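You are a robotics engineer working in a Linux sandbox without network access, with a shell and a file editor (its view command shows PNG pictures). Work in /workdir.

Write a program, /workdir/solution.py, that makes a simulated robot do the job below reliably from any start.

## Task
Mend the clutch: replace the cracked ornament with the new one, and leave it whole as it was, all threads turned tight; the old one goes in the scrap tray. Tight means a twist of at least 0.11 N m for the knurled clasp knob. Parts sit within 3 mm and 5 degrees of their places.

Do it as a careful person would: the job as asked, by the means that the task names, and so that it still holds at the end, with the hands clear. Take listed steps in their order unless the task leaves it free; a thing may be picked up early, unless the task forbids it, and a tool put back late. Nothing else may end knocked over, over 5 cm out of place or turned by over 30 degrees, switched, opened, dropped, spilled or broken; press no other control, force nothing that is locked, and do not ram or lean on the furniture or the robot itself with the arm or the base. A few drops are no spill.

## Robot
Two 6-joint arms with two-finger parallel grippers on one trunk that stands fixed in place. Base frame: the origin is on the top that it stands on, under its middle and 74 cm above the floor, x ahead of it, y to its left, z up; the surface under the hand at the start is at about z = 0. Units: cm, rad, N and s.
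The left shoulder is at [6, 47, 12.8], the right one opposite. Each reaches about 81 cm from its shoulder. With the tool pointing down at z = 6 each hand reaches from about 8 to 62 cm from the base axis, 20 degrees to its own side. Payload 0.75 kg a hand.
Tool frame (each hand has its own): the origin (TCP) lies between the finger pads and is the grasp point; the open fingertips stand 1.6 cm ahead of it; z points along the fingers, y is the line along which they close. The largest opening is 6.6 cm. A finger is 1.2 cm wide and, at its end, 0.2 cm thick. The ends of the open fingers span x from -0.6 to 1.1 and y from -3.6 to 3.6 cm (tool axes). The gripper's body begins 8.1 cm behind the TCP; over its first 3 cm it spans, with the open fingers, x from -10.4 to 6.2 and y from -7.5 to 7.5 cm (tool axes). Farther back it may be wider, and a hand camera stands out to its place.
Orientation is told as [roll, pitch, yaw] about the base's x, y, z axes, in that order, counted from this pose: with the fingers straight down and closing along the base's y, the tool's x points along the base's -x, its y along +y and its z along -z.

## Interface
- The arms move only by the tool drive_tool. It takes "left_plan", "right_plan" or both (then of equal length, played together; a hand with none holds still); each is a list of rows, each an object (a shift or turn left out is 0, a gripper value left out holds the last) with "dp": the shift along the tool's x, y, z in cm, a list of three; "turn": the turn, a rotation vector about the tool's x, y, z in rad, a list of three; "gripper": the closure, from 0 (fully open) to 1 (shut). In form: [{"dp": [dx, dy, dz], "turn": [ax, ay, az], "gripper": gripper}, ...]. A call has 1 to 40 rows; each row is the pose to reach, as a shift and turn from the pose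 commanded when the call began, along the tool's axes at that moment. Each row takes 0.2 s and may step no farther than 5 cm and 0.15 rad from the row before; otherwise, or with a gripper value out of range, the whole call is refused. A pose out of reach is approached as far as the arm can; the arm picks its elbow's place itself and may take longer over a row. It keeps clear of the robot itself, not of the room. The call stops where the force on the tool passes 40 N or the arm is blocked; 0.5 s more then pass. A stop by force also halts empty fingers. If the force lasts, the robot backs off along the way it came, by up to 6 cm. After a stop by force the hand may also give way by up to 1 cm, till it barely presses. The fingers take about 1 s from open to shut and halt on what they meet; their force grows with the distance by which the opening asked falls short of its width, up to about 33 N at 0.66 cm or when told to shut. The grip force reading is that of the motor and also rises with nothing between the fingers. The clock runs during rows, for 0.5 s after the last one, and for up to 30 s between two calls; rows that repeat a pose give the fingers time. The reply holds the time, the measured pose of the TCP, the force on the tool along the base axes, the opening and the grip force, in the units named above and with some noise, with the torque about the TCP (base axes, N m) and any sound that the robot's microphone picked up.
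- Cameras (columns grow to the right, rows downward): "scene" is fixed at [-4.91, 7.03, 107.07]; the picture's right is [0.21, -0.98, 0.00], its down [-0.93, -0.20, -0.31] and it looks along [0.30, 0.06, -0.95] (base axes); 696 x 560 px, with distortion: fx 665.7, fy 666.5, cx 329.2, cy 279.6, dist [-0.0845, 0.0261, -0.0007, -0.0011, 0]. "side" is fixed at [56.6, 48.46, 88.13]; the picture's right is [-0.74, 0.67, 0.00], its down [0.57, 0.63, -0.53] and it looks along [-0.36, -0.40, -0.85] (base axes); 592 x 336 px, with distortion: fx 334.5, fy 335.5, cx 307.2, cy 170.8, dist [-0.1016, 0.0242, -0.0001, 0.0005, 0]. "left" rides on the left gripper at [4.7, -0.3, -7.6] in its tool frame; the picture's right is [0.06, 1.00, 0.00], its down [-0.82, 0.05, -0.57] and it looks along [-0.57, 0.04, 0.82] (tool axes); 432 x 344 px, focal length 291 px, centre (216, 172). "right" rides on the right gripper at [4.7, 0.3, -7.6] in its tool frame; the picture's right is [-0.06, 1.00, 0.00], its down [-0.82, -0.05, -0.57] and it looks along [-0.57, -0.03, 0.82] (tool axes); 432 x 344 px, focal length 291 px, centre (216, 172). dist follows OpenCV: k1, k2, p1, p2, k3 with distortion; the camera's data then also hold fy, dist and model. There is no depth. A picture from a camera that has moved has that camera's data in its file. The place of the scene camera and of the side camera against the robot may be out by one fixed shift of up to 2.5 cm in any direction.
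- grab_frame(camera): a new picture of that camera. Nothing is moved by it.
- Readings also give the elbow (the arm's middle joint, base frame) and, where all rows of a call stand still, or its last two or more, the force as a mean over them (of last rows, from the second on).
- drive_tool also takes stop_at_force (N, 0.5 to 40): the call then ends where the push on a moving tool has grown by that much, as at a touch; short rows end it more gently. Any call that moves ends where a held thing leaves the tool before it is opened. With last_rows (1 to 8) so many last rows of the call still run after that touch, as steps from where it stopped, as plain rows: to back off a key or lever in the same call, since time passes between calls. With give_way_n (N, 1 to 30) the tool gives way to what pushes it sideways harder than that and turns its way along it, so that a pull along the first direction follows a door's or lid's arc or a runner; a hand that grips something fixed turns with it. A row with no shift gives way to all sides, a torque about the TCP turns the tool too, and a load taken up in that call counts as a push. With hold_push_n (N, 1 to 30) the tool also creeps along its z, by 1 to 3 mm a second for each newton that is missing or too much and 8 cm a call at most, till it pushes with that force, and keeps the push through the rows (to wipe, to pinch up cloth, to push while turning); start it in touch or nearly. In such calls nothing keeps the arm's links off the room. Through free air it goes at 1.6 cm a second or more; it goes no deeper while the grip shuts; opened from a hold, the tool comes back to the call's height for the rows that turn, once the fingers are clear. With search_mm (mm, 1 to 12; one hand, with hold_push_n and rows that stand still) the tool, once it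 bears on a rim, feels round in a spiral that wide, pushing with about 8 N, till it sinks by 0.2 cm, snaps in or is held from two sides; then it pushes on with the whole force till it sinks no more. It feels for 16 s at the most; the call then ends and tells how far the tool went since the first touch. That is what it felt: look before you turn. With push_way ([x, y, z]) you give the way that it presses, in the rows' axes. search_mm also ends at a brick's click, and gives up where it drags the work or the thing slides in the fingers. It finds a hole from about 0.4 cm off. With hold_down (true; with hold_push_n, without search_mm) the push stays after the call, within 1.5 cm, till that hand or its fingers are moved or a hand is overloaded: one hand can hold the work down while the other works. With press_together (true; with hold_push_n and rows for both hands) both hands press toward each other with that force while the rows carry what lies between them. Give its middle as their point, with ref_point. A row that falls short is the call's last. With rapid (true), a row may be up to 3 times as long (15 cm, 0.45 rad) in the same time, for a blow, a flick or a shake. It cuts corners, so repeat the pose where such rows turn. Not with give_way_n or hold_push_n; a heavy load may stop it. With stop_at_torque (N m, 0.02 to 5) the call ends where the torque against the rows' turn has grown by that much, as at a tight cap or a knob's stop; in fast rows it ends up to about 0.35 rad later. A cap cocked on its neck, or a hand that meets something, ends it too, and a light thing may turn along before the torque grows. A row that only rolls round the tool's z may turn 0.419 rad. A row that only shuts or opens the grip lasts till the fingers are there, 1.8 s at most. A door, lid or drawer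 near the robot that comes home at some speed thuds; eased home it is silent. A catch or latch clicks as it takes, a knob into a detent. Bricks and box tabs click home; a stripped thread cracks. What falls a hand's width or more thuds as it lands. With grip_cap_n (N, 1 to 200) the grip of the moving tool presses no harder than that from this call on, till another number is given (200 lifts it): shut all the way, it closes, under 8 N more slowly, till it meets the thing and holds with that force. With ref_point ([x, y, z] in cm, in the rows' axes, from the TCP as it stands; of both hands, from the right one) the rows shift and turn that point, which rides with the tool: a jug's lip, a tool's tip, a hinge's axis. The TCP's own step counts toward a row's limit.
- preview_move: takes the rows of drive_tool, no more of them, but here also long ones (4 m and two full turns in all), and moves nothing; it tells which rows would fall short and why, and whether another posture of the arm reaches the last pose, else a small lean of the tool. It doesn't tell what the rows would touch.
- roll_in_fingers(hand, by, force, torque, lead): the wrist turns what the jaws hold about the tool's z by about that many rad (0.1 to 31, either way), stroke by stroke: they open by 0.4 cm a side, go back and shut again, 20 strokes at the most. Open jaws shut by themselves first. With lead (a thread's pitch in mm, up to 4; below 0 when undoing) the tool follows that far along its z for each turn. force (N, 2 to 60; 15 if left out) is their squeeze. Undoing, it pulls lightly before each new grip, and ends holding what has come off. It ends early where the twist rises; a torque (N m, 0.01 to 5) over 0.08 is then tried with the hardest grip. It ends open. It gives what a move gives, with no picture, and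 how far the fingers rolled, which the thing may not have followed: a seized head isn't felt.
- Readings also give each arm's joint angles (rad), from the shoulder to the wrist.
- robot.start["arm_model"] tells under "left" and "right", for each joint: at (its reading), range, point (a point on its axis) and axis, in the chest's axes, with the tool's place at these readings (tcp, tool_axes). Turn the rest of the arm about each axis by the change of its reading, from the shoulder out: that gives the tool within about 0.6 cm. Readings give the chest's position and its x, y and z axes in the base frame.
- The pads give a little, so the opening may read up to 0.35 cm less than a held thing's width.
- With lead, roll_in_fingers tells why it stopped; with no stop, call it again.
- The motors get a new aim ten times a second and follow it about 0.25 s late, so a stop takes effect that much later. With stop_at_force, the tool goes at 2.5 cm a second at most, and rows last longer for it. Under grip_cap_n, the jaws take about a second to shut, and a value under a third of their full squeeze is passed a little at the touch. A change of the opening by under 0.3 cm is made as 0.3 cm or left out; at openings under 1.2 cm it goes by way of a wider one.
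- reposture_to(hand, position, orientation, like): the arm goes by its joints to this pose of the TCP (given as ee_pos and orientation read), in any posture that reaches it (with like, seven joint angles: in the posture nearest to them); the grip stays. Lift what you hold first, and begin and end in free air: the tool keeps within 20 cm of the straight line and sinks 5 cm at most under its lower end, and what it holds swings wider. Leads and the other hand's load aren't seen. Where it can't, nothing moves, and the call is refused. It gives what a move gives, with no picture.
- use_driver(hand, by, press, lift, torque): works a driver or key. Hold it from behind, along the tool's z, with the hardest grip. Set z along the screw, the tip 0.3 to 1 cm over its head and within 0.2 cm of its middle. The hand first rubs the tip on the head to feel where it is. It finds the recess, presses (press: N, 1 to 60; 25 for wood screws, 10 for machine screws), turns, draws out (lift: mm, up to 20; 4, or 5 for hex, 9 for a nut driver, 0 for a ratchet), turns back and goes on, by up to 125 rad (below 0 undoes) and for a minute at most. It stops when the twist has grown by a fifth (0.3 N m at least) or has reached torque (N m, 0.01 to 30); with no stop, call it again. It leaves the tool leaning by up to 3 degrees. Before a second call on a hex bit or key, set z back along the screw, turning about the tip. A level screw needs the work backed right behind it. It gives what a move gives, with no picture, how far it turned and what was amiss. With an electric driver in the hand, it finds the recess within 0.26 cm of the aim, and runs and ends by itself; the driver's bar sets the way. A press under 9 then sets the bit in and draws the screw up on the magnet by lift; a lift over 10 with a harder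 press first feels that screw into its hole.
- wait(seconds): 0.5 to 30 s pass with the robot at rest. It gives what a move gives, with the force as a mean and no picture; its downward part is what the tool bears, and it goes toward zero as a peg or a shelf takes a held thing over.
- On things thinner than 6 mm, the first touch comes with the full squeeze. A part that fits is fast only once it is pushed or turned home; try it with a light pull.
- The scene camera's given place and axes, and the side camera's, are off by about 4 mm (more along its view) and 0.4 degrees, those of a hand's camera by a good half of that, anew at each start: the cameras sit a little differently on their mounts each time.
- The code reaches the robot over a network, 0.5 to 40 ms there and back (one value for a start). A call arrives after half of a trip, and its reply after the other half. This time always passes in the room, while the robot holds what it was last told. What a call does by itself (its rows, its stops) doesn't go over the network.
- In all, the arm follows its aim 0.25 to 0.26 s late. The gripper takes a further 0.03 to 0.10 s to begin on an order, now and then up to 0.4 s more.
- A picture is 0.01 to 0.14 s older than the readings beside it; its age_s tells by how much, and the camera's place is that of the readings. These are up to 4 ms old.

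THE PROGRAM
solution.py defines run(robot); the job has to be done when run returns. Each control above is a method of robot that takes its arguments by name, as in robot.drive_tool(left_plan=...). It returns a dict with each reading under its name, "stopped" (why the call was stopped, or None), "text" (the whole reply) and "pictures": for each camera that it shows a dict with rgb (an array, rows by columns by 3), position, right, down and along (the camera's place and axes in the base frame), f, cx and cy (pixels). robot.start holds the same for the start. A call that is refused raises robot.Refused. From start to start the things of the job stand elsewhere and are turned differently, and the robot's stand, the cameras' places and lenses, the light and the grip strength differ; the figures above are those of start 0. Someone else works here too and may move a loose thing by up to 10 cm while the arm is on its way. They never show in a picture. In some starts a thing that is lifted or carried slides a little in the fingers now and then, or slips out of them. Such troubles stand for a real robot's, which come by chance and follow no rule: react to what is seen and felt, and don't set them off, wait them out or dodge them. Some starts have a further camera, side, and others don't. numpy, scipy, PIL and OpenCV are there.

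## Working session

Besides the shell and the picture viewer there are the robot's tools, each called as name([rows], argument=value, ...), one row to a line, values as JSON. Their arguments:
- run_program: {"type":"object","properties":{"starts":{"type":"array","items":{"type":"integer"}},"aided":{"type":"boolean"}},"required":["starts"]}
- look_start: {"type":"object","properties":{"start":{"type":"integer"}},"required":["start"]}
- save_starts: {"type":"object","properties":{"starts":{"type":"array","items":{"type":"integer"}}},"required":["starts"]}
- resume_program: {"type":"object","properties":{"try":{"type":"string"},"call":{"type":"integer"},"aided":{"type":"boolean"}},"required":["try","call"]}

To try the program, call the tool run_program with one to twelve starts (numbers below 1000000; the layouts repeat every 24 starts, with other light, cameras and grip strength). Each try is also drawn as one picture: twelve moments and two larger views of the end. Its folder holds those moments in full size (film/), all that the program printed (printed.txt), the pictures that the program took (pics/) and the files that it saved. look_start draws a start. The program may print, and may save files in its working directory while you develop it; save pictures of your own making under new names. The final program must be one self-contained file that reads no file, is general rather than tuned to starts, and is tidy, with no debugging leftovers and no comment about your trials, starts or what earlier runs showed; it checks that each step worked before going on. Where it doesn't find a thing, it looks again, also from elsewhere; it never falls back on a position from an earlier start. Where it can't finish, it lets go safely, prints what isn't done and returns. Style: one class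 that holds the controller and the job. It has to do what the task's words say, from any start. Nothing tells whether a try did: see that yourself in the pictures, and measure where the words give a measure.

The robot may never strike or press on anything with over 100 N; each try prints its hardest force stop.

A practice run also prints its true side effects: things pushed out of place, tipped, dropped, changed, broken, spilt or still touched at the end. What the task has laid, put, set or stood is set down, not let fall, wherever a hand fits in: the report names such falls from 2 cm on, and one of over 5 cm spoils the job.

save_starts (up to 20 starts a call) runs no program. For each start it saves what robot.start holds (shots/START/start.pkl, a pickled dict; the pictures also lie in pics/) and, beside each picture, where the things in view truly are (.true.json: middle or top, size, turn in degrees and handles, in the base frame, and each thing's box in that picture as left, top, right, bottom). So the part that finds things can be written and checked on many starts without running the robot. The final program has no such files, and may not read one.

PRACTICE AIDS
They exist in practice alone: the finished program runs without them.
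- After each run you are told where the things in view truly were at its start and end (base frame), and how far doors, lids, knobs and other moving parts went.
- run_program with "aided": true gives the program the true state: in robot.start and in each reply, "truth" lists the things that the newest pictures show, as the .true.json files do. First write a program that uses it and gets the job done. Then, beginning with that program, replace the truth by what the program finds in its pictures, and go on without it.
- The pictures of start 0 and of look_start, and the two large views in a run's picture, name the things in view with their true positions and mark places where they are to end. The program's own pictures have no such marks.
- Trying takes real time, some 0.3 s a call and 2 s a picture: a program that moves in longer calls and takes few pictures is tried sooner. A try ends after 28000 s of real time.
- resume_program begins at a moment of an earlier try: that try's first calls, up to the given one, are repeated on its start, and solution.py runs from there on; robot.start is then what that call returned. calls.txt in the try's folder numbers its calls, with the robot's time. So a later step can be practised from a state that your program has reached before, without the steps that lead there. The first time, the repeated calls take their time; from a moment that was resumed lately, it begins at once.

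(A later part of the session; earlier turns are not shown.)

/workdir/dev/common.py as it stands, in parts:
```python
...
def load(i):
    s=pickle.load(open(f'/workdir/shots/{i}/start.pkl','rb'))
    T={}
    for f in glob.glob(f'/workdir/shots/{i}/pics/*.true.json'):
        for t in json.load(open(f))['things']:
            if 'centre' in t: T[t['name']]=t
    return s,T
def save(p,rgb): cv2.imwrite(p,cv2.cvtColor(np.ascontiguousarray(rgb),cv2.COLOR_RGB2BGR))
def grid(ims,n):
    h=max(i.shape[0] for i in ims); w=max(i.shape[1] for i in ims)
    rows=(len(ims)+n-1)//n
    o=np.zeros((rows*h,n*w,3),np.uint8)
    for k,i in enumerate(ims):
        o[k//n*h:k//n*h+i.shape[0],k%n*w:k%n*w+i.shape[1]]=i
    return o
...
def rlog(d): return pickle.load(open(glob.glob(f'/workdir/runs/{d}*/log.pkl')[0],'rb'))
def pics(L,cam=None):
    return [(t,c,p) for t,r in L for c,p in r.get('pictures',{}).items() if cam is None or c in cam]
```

```bash
cd /workdir; ls; ls dev runs; cat dev/common.py dev/base.py dev/kin.py
```

```text
dev
pics
runs
shots
solution.py
start0
dev:
V.pkl
V2.pkl
ba.py
ba2.py
ba3.py
base.py
common.py
fitgeo.py
g0.png
g1.png
g2.png
g3.png
geo.py
h.png
hy.py
kin.py
l.png

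runs:
003_start0
004_start0
005_start0
006_start0
007_start0
008_start0
008_start10
008_start16
008_start21
009_start0
import pickle, json, glob, numpy as np, cv2
def load(i):
    s=pickle.load(open(f'/workdir/shots/{i}/start.pkl','rb'))
    T={}
    for f in glob.glob(f'/workdir/shots/{i}/pics/*.true.json'):
        for t in json.load(open(f))['things']:
            if 'centre' in t: T[t['name']]=t
    return s,T
def save(p,rgb): cv2.imwrite(p,cv2.cvtColor(np.ascontiguousarray(rgb),cv2.COLOR_RGB2BGR))
def grid(ims,n):
    h=max(i.shape[0] for i in ims); w=max(i.shape[1] for i in ims)
    rows=(len(ims)+n-1)//n
    o=np.zeros((rows*h,n*w,3),np.uint8)
    for k,i in enumerate(ims):
        o[k//n*h:k//n*h+i.shape[0],k%n*w:k%n*w+i.shape[1]]=i
    return o
def proj(p,X):
    X=np.atleast_2d(X)-p['position']
    x=X@p['right']; y=X@p['down']; z=X@p['along']
    x=x/z;y=y/z
    if 'dist' in p:
        k1,k2,p1,p2,k3=p['dist']; r2=x*x+y*y; g=1+k1*r2+k2*r2*r2+k3*r2**3
        x,y=x*g+2*p1*x*y+p2*(r2+2*x*x), y*g+p1*(r2+2*y*y)+2*p2*x*y
    return np.c_[p['cx']+p['f']*x,p['cy']+p.get('fy',p['f'])*y]
def crop(im,c,r,s):
    im=cv2.copyMakeBorder(im,300,300,300,300,0)
    u,v=int(round(c[0]))+300,int(round(c[1]))+300
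    u=np.clip(u,r,im.shape[1]-r);v=np.clip(v,r,im.shape[0]-r)
    return cv2.resize(im[v-r:v+r,u-r:u+r],None,fx=s,fy=s,interpolation=cv2.INTER_CUBIC)
def rlog(d): return pickle.load(open(glob.glob(f'/workdir/runs/{d}*/log.pkl')[0],'rb'))
def pics(L,cam=None):
    return [(t,c,p) for t,r in L for c,p in r.get('pictures',{}).items() if cam is None or c in cam]
import numpy as np, pickle, time, cv2
from scipy.spatial.transform import Rotation as Rot
R0=np.diag([-1.,1.,-1.])
def rpy(o): return Rot.from_euler('xyz',o).as_matrix()@R0
class B:
    def __init__(s,robot):
        s.r=robot; s.last=robot.start; s.log=[]
    def rec(s,tag,rep):
        s.last=rep if 'left_ee_pos' in rep else s.last
        s.log.append((tag,{k:v for k,v in rep.items()}))
        return rep
    def dump(s): pickle.dump(s.log,open('log.pkl','wb'))
    def pose(s,h): return np.array(s.last[h+'_ee_pos']),rpy(s.last[h+'_orientation'])
    def drive(s,h,rows,tag='drive',**k):
        return s.rec(tag,s.r.drive_tool(**{h+'_plan':rows},**k))
    def go(s,h,p,R=None,step=3.0,hold=1,grip=None,tag='go',**k):
        p0,Rc=s.pose(h)
        d=Rc.T@(np.array(p)-p0); w=np.zeros(3) if R is None else Rot.from_matrix(Rc.T@R).as_rotvec()
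        n=int(max(1,np.ceil(np.linalg.norm(d)/step),np.ceil(np.linalg.norm(w)/0.13)))
        rows=[{'dp':(d*i/n).tolist(),'turn':(w*i/n).tolist()} for i in range(1,n+1)]
        rows+= [dict(rows[-1]) for _ in range(hold)]
        if grip is not None:
            for r in rows: r['gripper']=grip
        return s.drive(h,rows,tag,**k)
    def show(s,h,tag=''):
        l=s.last
        print(tag,'t',l['time'],l[h+'_ee_pos'],l[h+'_orientation'],'F',l[h+'_contact_force'],'M',l[h+'_moment'],'open',l[h+'_opening'],l[h+'_grasp_force'],l['stopped'],list(l.get('pictures',{})))
    def grab(s,c,tag='grab'): return s.rec(tag,s.r.grab_frame(camera=c))
    def tr(s,*names):
        for t in s.last.get('truth',[]):
            if 'centre' in t and any(n in t['name'] for n in names): print('     ',t['name'],t['centre'],t['yaw'],t['tilt'],t['foot_top_z'])
    def go2(s,h,p,R=None,n=2,**k):
        for i in range(n): s.go(h,p,R,**k)
        s.show(h,str(np.round(p,2)))
    def grip(s,h,g,n=1,**k):
        s.drive(h,[{'gripper':g}]*n,'grip',**k); s.show(h,'grip')
    def roll(s,h,**k):
        t=time.time(); r=s.rec('roll',s.r.roll_in_fingers(hand=h,**k)); s.show(h,'roll'+str(k))
        print({a:b for a,b in r.items() if not a.startswith(('left_','right_','chest','text','truth','pictures'))}); s.tr('knob','cracked','clutch')
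    def spin(s,h,a,dz=0.0,step=0.3,**k):
        n=int(np.ceil(abs(a)/step))
        rows=[{'dp':[0,0,dz*i/n],'turn':[0,0,a*i/n]} for i in range(1,n+1)]
        s.drive(h,rows,'spin',**k); s.show(h,f'spin{a}')
    def view(s,h,X,dist,az,tilt,v=100,n=1):
        R=ori(az,tilt); ray=np.array([-.57,0,.82])+(v-172)/291*np.array([-.82,0,-.57]); ray/=np.linalg.norm(ray)
        p=np.array(X)-R@(np.array([4.7,0,-7.6])+dist*ray)
        s.go2(h,p,R,n=n,step=4); s.grab(h)
def ori(az,tilt): return Rot.from_euler('yz',[-tilt,az]).as_matrix()@R0
from common import *
from scipy.spatial.transform import Rotation as Rot
R0=np.diag([-1.,1,-1])
def fk(m,q):
    R=np.eye(3); t=np.array([0,0,12.8]); A=[];P=[]
    for i in range(7):
        a=np.array(m['axis'][i],float); p=np.array(m['point'][i],float)
        if not a.any(): continue
        a/=np.linalg.norm(a); A.append(R@a); P.append(R@p+t)
        Q=Rot.from_rotvec(a*(q[i]-m['at'][i])).as_matrix(); t=t+R@(p-Q@p); R=R@Q
    return R@m['tcp']+t,R@np.array(m['tool_axes']).T,np.array(A),np.array(P)
if __name__=='__main__':
    for d in ('008_start16',):
        m=load(16)[0]['arm_model']
        for t,r in rlog(d)[::3]:
            if t=='grab': continue
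            for h in ('left','right'):
                p,R,A,P=fk(m[h],r[h+'_joint angles']); Rr=Rot.from_euler('xyz',r[h+'_orientation']).as_matrix()@R0
                print(h,(p-r[h+'_ee_pos']).round(2),Rot.from_matrix(R@Rr.T).as_rotvec(degrees=True).round(2),end=' ')
            print()
    # camera mount as told
    L=rlog('008_start16'); last=None; M={'left':[],'right':[]}
    for d in ('008_start16','008_start21','008_start0'):
      M={'left':[],'right':[]}
      for t,r in rlog(d):
        if t!='grab': last=r; continue
        for h,p in r['pictures'].items():
            Rr=Rot.from_euler('xyz',last[h+'_orientation']).as_matrix()@R0
            M[h].append(np.r_[Rr.T@(p['position']-last[h+'_ee_pos']),Rr.T@p['right'],Rr.T@p['along'],p['f']])
      for h in M:
        if M[h]: print(h,np.mean(M[h],0).round(4),np.std(M[h],0).round(3))
```

```bash
cd /workdir; cat dev/geo.py; cat dev/ba3.py
```

```text
from common import *
from scipy.spatial.transform import Rotation as Rot
from scipy.ndimage import map_coordinates
from scipy.optimize import least_squares
G0=dict(a=8.45,b=2.4,zt=11.6,r=0.6,px=2.3,py=1.6,pz=12.1,w=0.33,wz=0.08,s1=-1.05,s2=-0.45,s3=1.35,s4=1.95)
def model(g,eye):
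    """points, tangents, direction to pink, group"""
    out=[]
    def line(p,q,n,pink,grp):
        p,q=np.array(p,float),np.array(q,float); t=(np.arange(n)+.5)/n
        out.append((p+t[:,None]*(q-p),np.tile((q-p)/np.linalg.norm(q-p),(n,1)),np.tile(np.array(pink,float),(n,1)),np.full(n,grp)))
    a,b,zt,r,px,py,pz=[g[k] for k in 'a b zt r px py pz'.split()]
    for s in (-1,1):
        for y,d,k in ((g['s1'],-1,1),(g['s3'],-1,3),(g['s4'],1,4)): line([s*2.9,y,zt],[s*7.5,y,zt],12,[0,d,0],k)
        line([s*2.9,g['w'],zt+g['wz']*(eye[1]<g['w'])],[s*7.5,g['w'],zt+g['wz']*(eye[1]<g['w'])],12,[0,1,0],5)
        z=pz if s*eye[1]<py else zt
        line([-px+.2,s*py,z],[px-.2,s*py,z],14,[0,s,0],6+(z==zt))
        z=pz if s*eye[0]<px else zt
        line([s*px,-1.5,z],[s*px,-1.15,z],2,[s,0,0],8+(z==zt)); line([s*px,.5,z],[s*px,1.2,z],4,[s,0,0],8+(z==zt))
    for s in (-1,1):
        if s*eye[1]>b+1.0 and 'z1' in g:
            k='z' if s<0 else 'y'
            if k+'1' not in g: continue
            for i,d in ((1,1),(2,-1),(3,1)):
                z=g[k+str(i)]
                if (s*eye[1]-b)/(eye[2]-z)>0.13 and (i<3 or (s*eye[1]-b)/(eye[2]-z)<0.55): line([-7.5,s*b,z],[7.5,s*b,z],24,[0,0,d],20+i+(s>0)*5)
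        for e in (-1,1):
            if s*eye[1]>b+2 and e*eye[0]<a-1:
                c=np.array([e*(a-r),s*(b-r)]); d=eye[:2]-c; L=np.linalg.norm(d); d/=L
                n=d*r/L+e*s*np.array([d[1],-d[0]])*np.sqrt(1-(r/L)**2); q=c+r*n
                line([q[0],q[1],8.7],[q[0],q[1],5.7],6,[-n[0],-n[1],0],30)
    # silhouette of the rounded top edges
    for ax,h,o in ((1,b,a),(0,a,b)):
        for s in (-1,1):
            if s*eye[ax]>h-0.3: continue
            c=np.array([s*(h-r),zt-r]); d=np.array([eye[ax],eye[2]])-c; L=np.linalg.norm(d); d/=L
            n=d*r/L+s*np.array([d[1],-d[0]])*np.sqrt(1-(r/L)**2); q=c+r*n
            pink=np.zeros(3); pink[ax]=-n[0]; pink[2]=-n[1]
            if ax==1: line([-7.6,q[0],q[1]],[7.6,q[0],q[1]],30,pink,10+(s>0))
            else:
                line([q[0],-1.8,q[1]],[q[0],-1.2,q[1]],4,pink,12); line([q[0],.5,q[1]],[q[0],1.2,q[1]],4,pink,12)
    return [np.concatenate(x) for x in zip(*out)]
def pr(P,c,R,f=291.3):
    X=(P-c)@R; return X[:,:2]/X[:,2:]*f+[215.5,171.5]
def pinkness(rgb):
    x=rgb.astype(np.float32); return x[...,2]-x[...,1]
def hidden(P,eye):
    h=np.zeros(len(P),bool)
    for c,s in (([0,0,13.1],[2.15,2.15,1.45]),([0,0,15],[1.6,1.6,1.4])):
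        A=(P-c)/s; D=(eye-c)/s-A; t=np.clip(-(A*D).sum(1)/(D*D).sum(1),0,1)
        h|=np.linalg.norm(A+t[:,None]*D,axis=1)<1
    return h
def find(im,dark,g,c,R,w):
    P,T,D,grp=model(g,c); u=pr(P,c,R); t=pr(P+T*.01,c,R)-u; n=np.c_[-t[:,1],t[:,0]]; n/=np.linalg.norm(n,axis=1)[:,None]
    n*=np.sign(((pr(P+D*.01,c,R)-u)*n).sum(1))[:,None]
    s=np.arange(-w-1,w+1.01,.5); S=u[:,None]+s[None,:,None]*n[:,None]
    v=map_coordinates(im,[S[...,1],S[...,0]],order=1,mode='nearest'); gr=v[:,2:]-v[:,:-2]
    k=gr[:,1:-1].argmax(1)+1; i=np.arange(len(k)); m=gr[i,k]; den=gr[i,k-1]+gr[i,k+1]-2*m
    off=s[k+1]+np.clip(.25*(gr[i,k-1]-gr[i,k+1])/np.minimum(den,-1e-6),-.5,.5)
    q=u+off[:,None]*n
    ok=(m>8)&(u>3).all(1)&(u<[428,340]).all(1)&~hidden(P,c)&(map_coordinates(dark,[q[:,1],q[:,0]],order=0)==0)&(abs(off)<w)
    return q,n,ok,grp
def upd(c,R,x):
    Q=Rot.from_rotvec(x[3:]).as_matrix(); o=np.array([0,0,12.]); return Q@(c-o)+o+x[:3],Q@R
def coarse(im,c,R,g):
    best=None
    X,Y=np.meshgrid(np.arange(-9.5,9.6,.2),np.arange(-3.2,3.3,.1)); X=X.ravel();Y=Y.ravel()
    lab=np.where((abs(X)<8.4)&(abs(Y)<2.4)&~((Y>g['s1'])&(Y<g['w']))&~((Y>g['s3'])&(Y<g['s4']))&~((abs(X)<2.3)&(abs(Y)<1.6)),1.,-1.)
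    P=np.c_[X,Y,X*0+11.6]; I=np.clip(im/30,-1,1)
    for yaw in np.arange(-.12,.121,.03):
        c1,R1=upd(c,R,np.r_[0,0,0,0,0,yaw]); u=np.round(pr(P,c1,R1)).astype(int); ok=(abs(u-[216,172])<400).all(1); u=u[ok]
        lo=u.min(0); T=np.zeros((u.max(0)-lo+1)[::-1],np.float32); np.add.at(T,(u[:,1]-lo[1],u[:,0]-lo[0]),lab[ok])
        W=50; Ip=cv2.copyMakeBorder(I,500,500,500,500,0)[500+lo[1]-W:500+lo[1]+W+T.shape[0],500+lo[0]-W:500+lo[0]+W+T.shape[1]]
        r=cv2.matchTemplate(Ip,T,cv2.TM_CCORR); _,m,_,l=cv2.minMaxLoc(r)
        if best is None or m>best[0]: best=(m,c1,R1,np.array(l)-W)
    m,c1,R1,d=best; u=pr(np.array([[0,0,11.6]]),c1,R1)[0]+d; ray=R1@np.r_[(u-[215.5,171.5])/291.3,1]; hit=c1+ray*(11.6-c1[2])/ray[2]
    return c1-[hit[0],hit[1],0],R1
def prep(p):
    im=cv2.GaussianBlur(pinkness(p['rgb']),(0,0),.7); dark=cv2.dilate((cv2.GaussianBlur(p['rgb'],(0,0),1).max(2)<85).astype(np.uint8),np.ones((7,7)))
    return im,dark
def track(im,dark,g,c,R,ws=(9,6,4,3,2)):
    c0,R0=c,R; x=np.zeros(6)
    for w in ws:
        c,R=upd(c0,R0,x); q,n,ok,grp=find(im,dark,g,c,R,w); P=model(g,c)[0][ok]
        def f(x): return np.r_[((pr(P,*upd(c0,R0,x))-q[ok])*n[ok]).sum(1),x[3:]/.1,x[:3]/3]
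        s=least_squares(f,x,loss='cauchy',f_scale=w/4); x=s.x
    return (*upd(c0,R0,x),s.fun[:-6],grp[ok],q[ok])
def initial(p,T):
    C=Rot.from_euler('z',T['yaw'],degrees=True).as_matrix(); o=np.r_[T['centre'][:2],0]
    return C.T@(p['position']-o),C.T@np.c_[p['right'],p['down'],p['along']]
def draw(p,g,c,R,q,s=3):
    im=cv2.resize(p['rgb'],None,fx=s,fy=s,interpolation=cv2.INTER_CUBIC)
    for u in pr(model(g,c)[0],c,R): cv2.circle(im,tuple(np.round((u+.5)*s-.5).astype(int)),1,(0,0,255),-1)
    for u in q: cv2.circle(im,tuple(np.round((u+.5)*s-.5).astype(int)),1,(0,255,0),-1)
    return im
from geo import *
from kin import fk,R0
import sys
V=pickle.load(open('V.pkl','rb'))
g={'a': 8.45, 'b': 2.364, 'zt': 11.477, 'r': 0.653, 'px': 2.452, 'py': 1.312, 'pz': 12.1, 'w': 0.367, 'wz': 0.034, 's1': -1.0, 's2': -0.45, 's3': 1.289, 's4': 1.867, 'z1': 10.152, 'z2': 8.846, 'z3': 5.1}
keys='a b zt r px py w wz s1 s3 s4 z1 z2 z3'.split()
MP={'left':np.array([4.68,-.3,-7.64]),'right':np.array([4.68,.3,-7.6])}
def MR(h):
    s=1 if h=='left' else -1; r=np.array([.0595*s,.9982,0]); a=np.array([-.5743,.0342*s,.818]); a/=np.linalg.norm(a); r-=a*(a@r); r/=np.linalg.norm(r); return np.c_[r,np.cross(a,r),a]
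grp=sorted({(v['run'],v['cam']) for v in V})
for v in V:
    h=v['cam']; m=load(int(v['run'][9:]))[0]['arm_model'][h]; v['J']=fk(m,v['read'][h+'_joint angles']); v['gi']=grp.index((v['run'],h))
    p=v['p']; Rc=np.c_[p['right'],p['down'],p['along']]; v['Rt']=Rot.from_matrix(Rc@MR(h).T).as_matrix(); v['pt']=p['position']-v['Rt']@MP[h]
NP=6+6+3+3
def cam(v,th,e):
    p,R,A,P=v['J']; h=v['cam']; pt,Rt=v['pt'],v['Rt']
    tau=np.array([0,np.cross(P[4]-P[1],[0,0,-1])@A[1]/50,np.cross(P[4]-P[2],[0,0,-1])@A[2]/30,0,np.cross(p-P[4],[0,0,-1])@A[4]/20,0])
    dq=th[:6]+tau*np.array([0,th[15],th[16],0,th[17],0])
    for i in range(5,-1,-1):
        Q=Rot.from_rotvec(A[i]*dq[i]).as_matrix(); pt=Q@(pt-P[i])+P[i]; Rt=Q@Rt
    pt=pt+e[:3]; Rt=Rot.from_rotvec(e[3:]).as_matrix()@Rt
    c=pt+Rt@(MP[h]+th[6:9]); Rc=Rt@Rot.from_rotvec(th[9:12]).as_matrix()@MR(h)
    C=Rot.from_euler('z',np.radians(v['T']['yaw'])).as_matrix()
    return C.T@(c-np.r_[v['T']['centre'][:2],0]-th[12:15]),C.T@Rc
sig=np.r_[[.04]*6,[.25]*3,[.005]*3,[.5]*3,[.02]*3]; se=np.r_[[.03]*3,[.002]*3]
TH=np.zeros((len(grp),NP)); Ee=np.zeros((len(V),6))
for it,w in enumerate((0,0,0,3,3,2,2,2,2,2)):
    n=len(keys)+TH.size+Ee.size; H=np.zeros((n,n)); b=np.zeros(n); rr=[]; gg=[]
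    for i,v in enumerate(V):
        th=TH[v['gi']]; e=Ee[i]
        c,R=(v['c'],v['R']) if w==0 else cam(v,th,e)
        q,nn,ok,gr=find(v['im'],v['dark'],g,c,R,w or 2); P0=model(g,c)[0][ok]
        def f(P,th,e): return ((pr(P,*cam(v,th,e))-q[ok])*nn[ok]).sum(1)
        r=f(P0,th,e); W=(1/np.sqrt(1+(r/.5)**2) if it>1 else np.ones(len(r)))/.6; rr.append(r); gg.append(gr[ok])
        J=[(f(model({**g,k:g[k]+1e-7},c)[0][ok],th,e)-r)/1e-7*(it>1) for k in keys]+[(f(P0,th+np.eye(NP)[k]*1e-6,e)-r)/1e-6 for k in range(NP)]+[(f(P0,th,e+np.eye(6)[k]*1e-6)-r)/1e-6 for k in range(6)]
        J=np.stack(J,1)*W[:,None]; ix=np.r_[np.arange(len(keys)),len(keys)+v['gi']*NP+np.arange(NP),len(keys)+TH.size+i*6+np.arange(6)]
        H[np.ix_(ix,ix)]+=J.T@J; b[ix]+=J.T@(r*W)
    pw=np.r_[np.ones(len(keys))*10,np.tile(1/sig**2,len(grp)),np.tile(1/se**2,len(V))]; x=np.r_[np.zeros(len(keys)),TH.ravel(),Ee.ravel()]
    d=-np.linalg.solve(H+np.diag(pw),b+pw*x)
    for k,xx in zip(keys,d): g[k]+=xx
    TH+=d[len(keys):len(keys)+TH.size].reshape(TH.shape); Ee+=d[len(keys)+TH.size:].reshape(Ee.shape)
    r=np.concatenate(rr); gg=np.concatenate(gg)
    print(it,len(r),np.median(abs(r)).round(3),{k:round(float(x),3) for k,x in g.items()})
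print({int(k):(int((gg==k).sum()),round(float(np.median(r[gg==k])),2),round(float(np.median(abs(r[gg==k]))),2)) for k in np.unique(gg)})
np.set_printoptions(precision=2,suppress=True,linewidth=200)
for k,t in zip(grp,TH): print(k,'dq',np.degrees(t[:6]),'mount',t[6:9],np.degrees(t[9:12]),'off',t[12:15],'flex',np.degrees(t[15:]))
print('e rms',Ee[:,:3].std(0)*10,np.degrees(Ee[:,3:].std(0)))
for i,v in enumerate(V):
    v['c'],v['R']=cam(v,TH[v['gi']],Ee[i])
    if i<32: print(np.round(v['read'][v['cam']+'_joint angles'],2),Ee[i,:3]*10,np.degrees(Ee[i,3:]))
pickle.dump((V,g),open('V2.pkl','wb'))
```

View /workdir/start0/pics/000_scene.png

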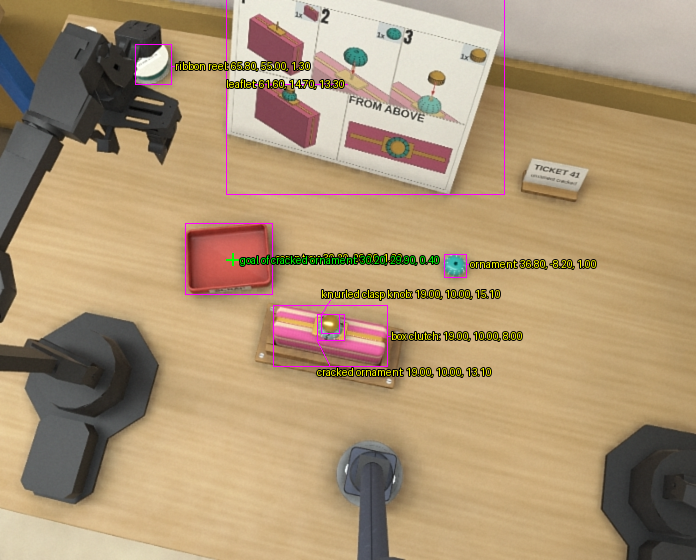

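```bash
cd /workdir/dev; python3 -c "
from common import *
P=pics(rlog('007_start0'))
print(len(P))
save('g0.png',grid([p['rgb'] for t,c,p in P[::2]][:16],4))
s,T=load(0)
print(s.keys()); print(s['arm_model']['left']); print({k:(v if k!='rgb' else v.shape) for k,v in s['pictures']['left'].items()})
for i in range(24):
    s,T=load(i)
    print(i,[(k[:7],T[k]['centre'][:2],T[k]['yaw']) for k in ('box clutch','scrap tray','ornament','leaflet') if k in T], s['left_ee_pos'],s['right_ee_pos'])
"
```

```text
33
dict_keys(['stopped', 'text', 'time', 'left_ee_pos', 'left_orientation', 'left_contact_force', 'left_moment', 'left_opening', 'left_grasp_force', 'left_joint angles', 'left_elbow', 'right_ee_pos', 'right_orientation', 'right_contact_force', 'right_moment', 'right_opening', 'right_grasp_force', 'right_joint angles', 'right_elbow', 'chest position', 'chest axes', 'pictures', 'arm_model'])
{'at': [0.25237, -0.19495, 0.00017, 1.59715, 0.00192, 1.75667, 0.25255], 'range': [[-3.05433, 3.05433], [-1.81514, 1.22173], [0.0, 0.0], [0.03491, 3.10669], [-3.05433, 3.05433], [-1.8326, 2.19911], [-3.05433, 3.05433]], 'point': [[6.0, 47.0, -4.8], [6.0, 47.0, 0.0], [6.0, 47.0, 0.0], [6.03, 46.99, 30.59], [25.12, 42.07, 33.94], [34.67, 39.61, 35.62], [34.49, 39.63, 25.15]], 'axis': [[0.0, 0.0, -1.0], [0.2498, 0.9683, 0.0], [0.0, 0.0, 0.0], [0.2498, 0.9683, 0.0], [-0.9546, 0.2462, -0.1678], [0.2501, 0.9682, -0.0018], [0.0171, -0.0025, 0.9999]], 'slides': [False, False, False, False, False, False, False], 'tcp': [34.33, 39.66, 15.65], 'tool_axes': [[-0.9999, -0.0006, 0.0163], [-0.0005, 1.0, 0.0026], [-0.0163, 0.0025, -0.9999]]}
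{'position': array([29.7 , 39.33, 36.23]), 'right': array([-0.0602,  0.9982,  0.003 ]), 'down': array([0.8259, 0.0481, 0.5616]), 'along': array([ 0.5604,  0.0363, -0.8274]), 'f': 291.3, 'cx': 216.0, 'cy': 172.0, 'age_s': 0.025, 'rgb': (344, 432, 3)}
0 [('box clu', [19.0, 10.0], -90.0), ('scrap t', [30.2, 29.9], -72.0), ('ornamen', [36.8, -8.2], -28.0), ('leaflet', [61.6, 14.7], -95.0)] [34.33, 39.67, 28.44] [30.03, -46.99, 32.38]
1 [('box clu', [14.0, 5.0], -90.0), ('scrap t', [22.6, 26.1], -96.0), ('ornamen', [25.2, -13.5], -37.0), ('leaflet', [47.4, 16.2], -76.0)] [31.24, 27.86, 28.46] [30.06, -46.98, 32.43]
2 [('box clu', [29.0, 0.0], -90.0), ('scrap t', [28.4, 34.4], -128.0), ('ornamen', [40.6, -8.0], 121.0), ('leaflet', [60.1, -3.4], -75.0)] [27.99, 21.81, 31.89] [28.16, -5.8, 28.21]
3 [('box clu', [29.0, 5.0], -90.0), ('scrap t', [22.2, 28.2], -68.0), ('ornamen', [38.7, 0.4], -6.0), ('leaflet', [61.2, 11.7], -98.0)] [31.72, 27.31, 28.36] [30.06, -46.96, 32.43]
4 [('box clu', [24.0, 5.0], -90.0), ('scrap t', [35.0, 27.1], -70.0), ('ornamen', [43.3, -4.9], -160.0), ('leaflet', [64.4, 10.0], -95.0)] [29.11, 20.16, 28.35] [28.53, -3.96, 28.31]
5 [('box clu', [24.0, 5.0], -90.0), ('scrap t', [23.8, 33.3], -110.0), ('ornamen', [27.6, -13.5], -17.0)] [30.46, 28.8, 34.66] [30.03, -46.98, 32.43]
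6 [('box clu', [24.0, 0.0], -90.0), ('scrap t', [17.6, 25.8], -79.0), ('ornamen', [16.6, -20.5], 36.0)] [26.08, 12.61, 30.63] [26.73, -10.74, 28.23]
7 [('box clu', [11.0, 10.0], 90.0), ('ornamen', [27.1, 11.7], -75.0)] [30.39, 28.8, 28.43] [29.99, -46.98, 32.38]
8 [('box clu', [29.0, -5.0], -90.0), ('scrap t', [40.9, 22.8], -60.0), ('ornamen', [20.5, -18.1], 101.0)] [32.27, 14.51, 28.28] [29.75, -19.07, 28.36]
9 [('box clu', [29.0, 0.0], -90.0), ('scrap t', [38.7, 32.8], -83.0), ('ornamen', [18.8, -4.8], 50.0), ('leaflet', [68.6, 12.5], -86.0)] [30.0, 18.86, 28.35] [27.86, -7.27, 28.19]
10 [('box clu', [29.0, 10.0], -90.0), ('scrap t', [24.4, 36.5], -84.0), ('ornamen', [43.3, 0.7], -177.0), ('leaflet', [63.1, 21.6], -79.0)] [29.74, 29.52, 31.55] [30.02, -47.04, 32.39]
11 [('box clu', [29.0, 10.0], -90.0), ('scrap t', [24.2, 35.5], -68.0), ('ornamen', [30.8, -15.4], -24.0), ('leaflet', [61.0, 12.1], -92.0)] [33.01, 29.67, 32.83] [30.05, -46.99, 32.42]
12 [('box clu', [29.0, 0.0], -90.0), ('scrap t', [21.6, 22.2], -93.0), ('ornamen', [15.7, -19.0], 71.0), ('leaflet', [66.4, -2.2], -92.0)] [32.09, 14.88, 28.26] [31.6, -15.83, 28.31]
13 [('box clu', [24.0, -10.0], -90.0), ('scrap t', [39.6, 17.4], -72.0), ('ornamen', [6.4, -16.5], -71.0), ('leaflet', [62.3, -1.1], -92.0)] [39.66, 46.81, 27.6] [33.24, -25.37, 28.39]
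14 [('box clu', [29.0, 0.0], -90.0), ('scrap t', [22.8, 34.3], -97.0), ('ornamen', [17.5, -3.0], -149.0), ('leaflet', [64.4, 3.2], -83.0)] [32.88, 25.95, 28.41] [28.48, -4.39, 28.14]
15 [('scrap t', [18.4, -19.5], 57.0), ('ornamen', [24.2, 23.3], 167.0)] [35.65, 38.47, 31.94] [30.06, -46.9, 32.43]
16 [('box clu', [29.0, 0.0], -90.0), ('scrap t', [22.0, 22.8], -79.0), ('ornamen', [33.0, -17.1], -160.0), ('leaflet', [58.2, 1.6], -71.0)] [27.07, 10.16, 28.22] [27.73, -7.75, 28.2]
17 [('box clu', [11.0, 10.0], 90.0), ('ornamen', [21.2, 8.9], 57.0)] [31.13, 28.06, 32.68] [30.04, -47.02, 32.45]
18 [('box clu', [24.0, 0.0], -90.0), ('scrap t', [40.6, 17.2], -60.0), ('ornamen', [33.5, -11.4], 124.0), ('leaflet', [62.2, 7.4], -93.0)] [27.02, 10.34, 28.26] [27.83, -7.43, 28.22]
19 [('box clu', [29.0, 0.0], -90.0), ('scrap t', [36.8, 31.1], -102.0), ('ornamen', [18.3, -28.3], -76.0), ('leaflet', [58.2, 6.6], -81.0)] [32.13, 14.75, 28.27] [32.3, -14.25, 28.26]
20 [('box clu', [24.0, 5.0], -90.0), ('scrap t', [40.6, 32.2], -59.0), ('ornamen', [27.2, -21.2], -13.0), ('leaflet', [64.1, 8.9], -95.0)] [30.35, 18.16, 28.25] [28.48, -4.06, 28.17]
21 [('box clu', [29.0, 0.0], -90.0), ('scrap t', [39.4, 22.3], -101.0), ('ornamen', [22.1, -19.7], -97.0), ('leaflet', [61.3, 6.3], -79.0)] [27.28, 9.65, 28.21] [27.47, -8.58, 28.23]
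22 [('box clu', [24.0, -5.0], -90.0), ('scrap t', [30.8, 27.5], -92.0), ('ornamen', [35.2, -7.8], 77.0), ('leaflet', [57.5, 5.8], -78.0)] [27.08, 10.22, 28.26] [27.49, -8.62, 30.29]
23 [('box clu', [29.0, 0.0], -90.0), ('scrap t', [31.4, 30.8], -72.0), ('ornamen', [40.5, -1.1], -132.0), ('leaflet', [65.1, 11.2], -100.0)] [29.92, 19.01, 28.34] [27.68, -7.9, 28.17]
```

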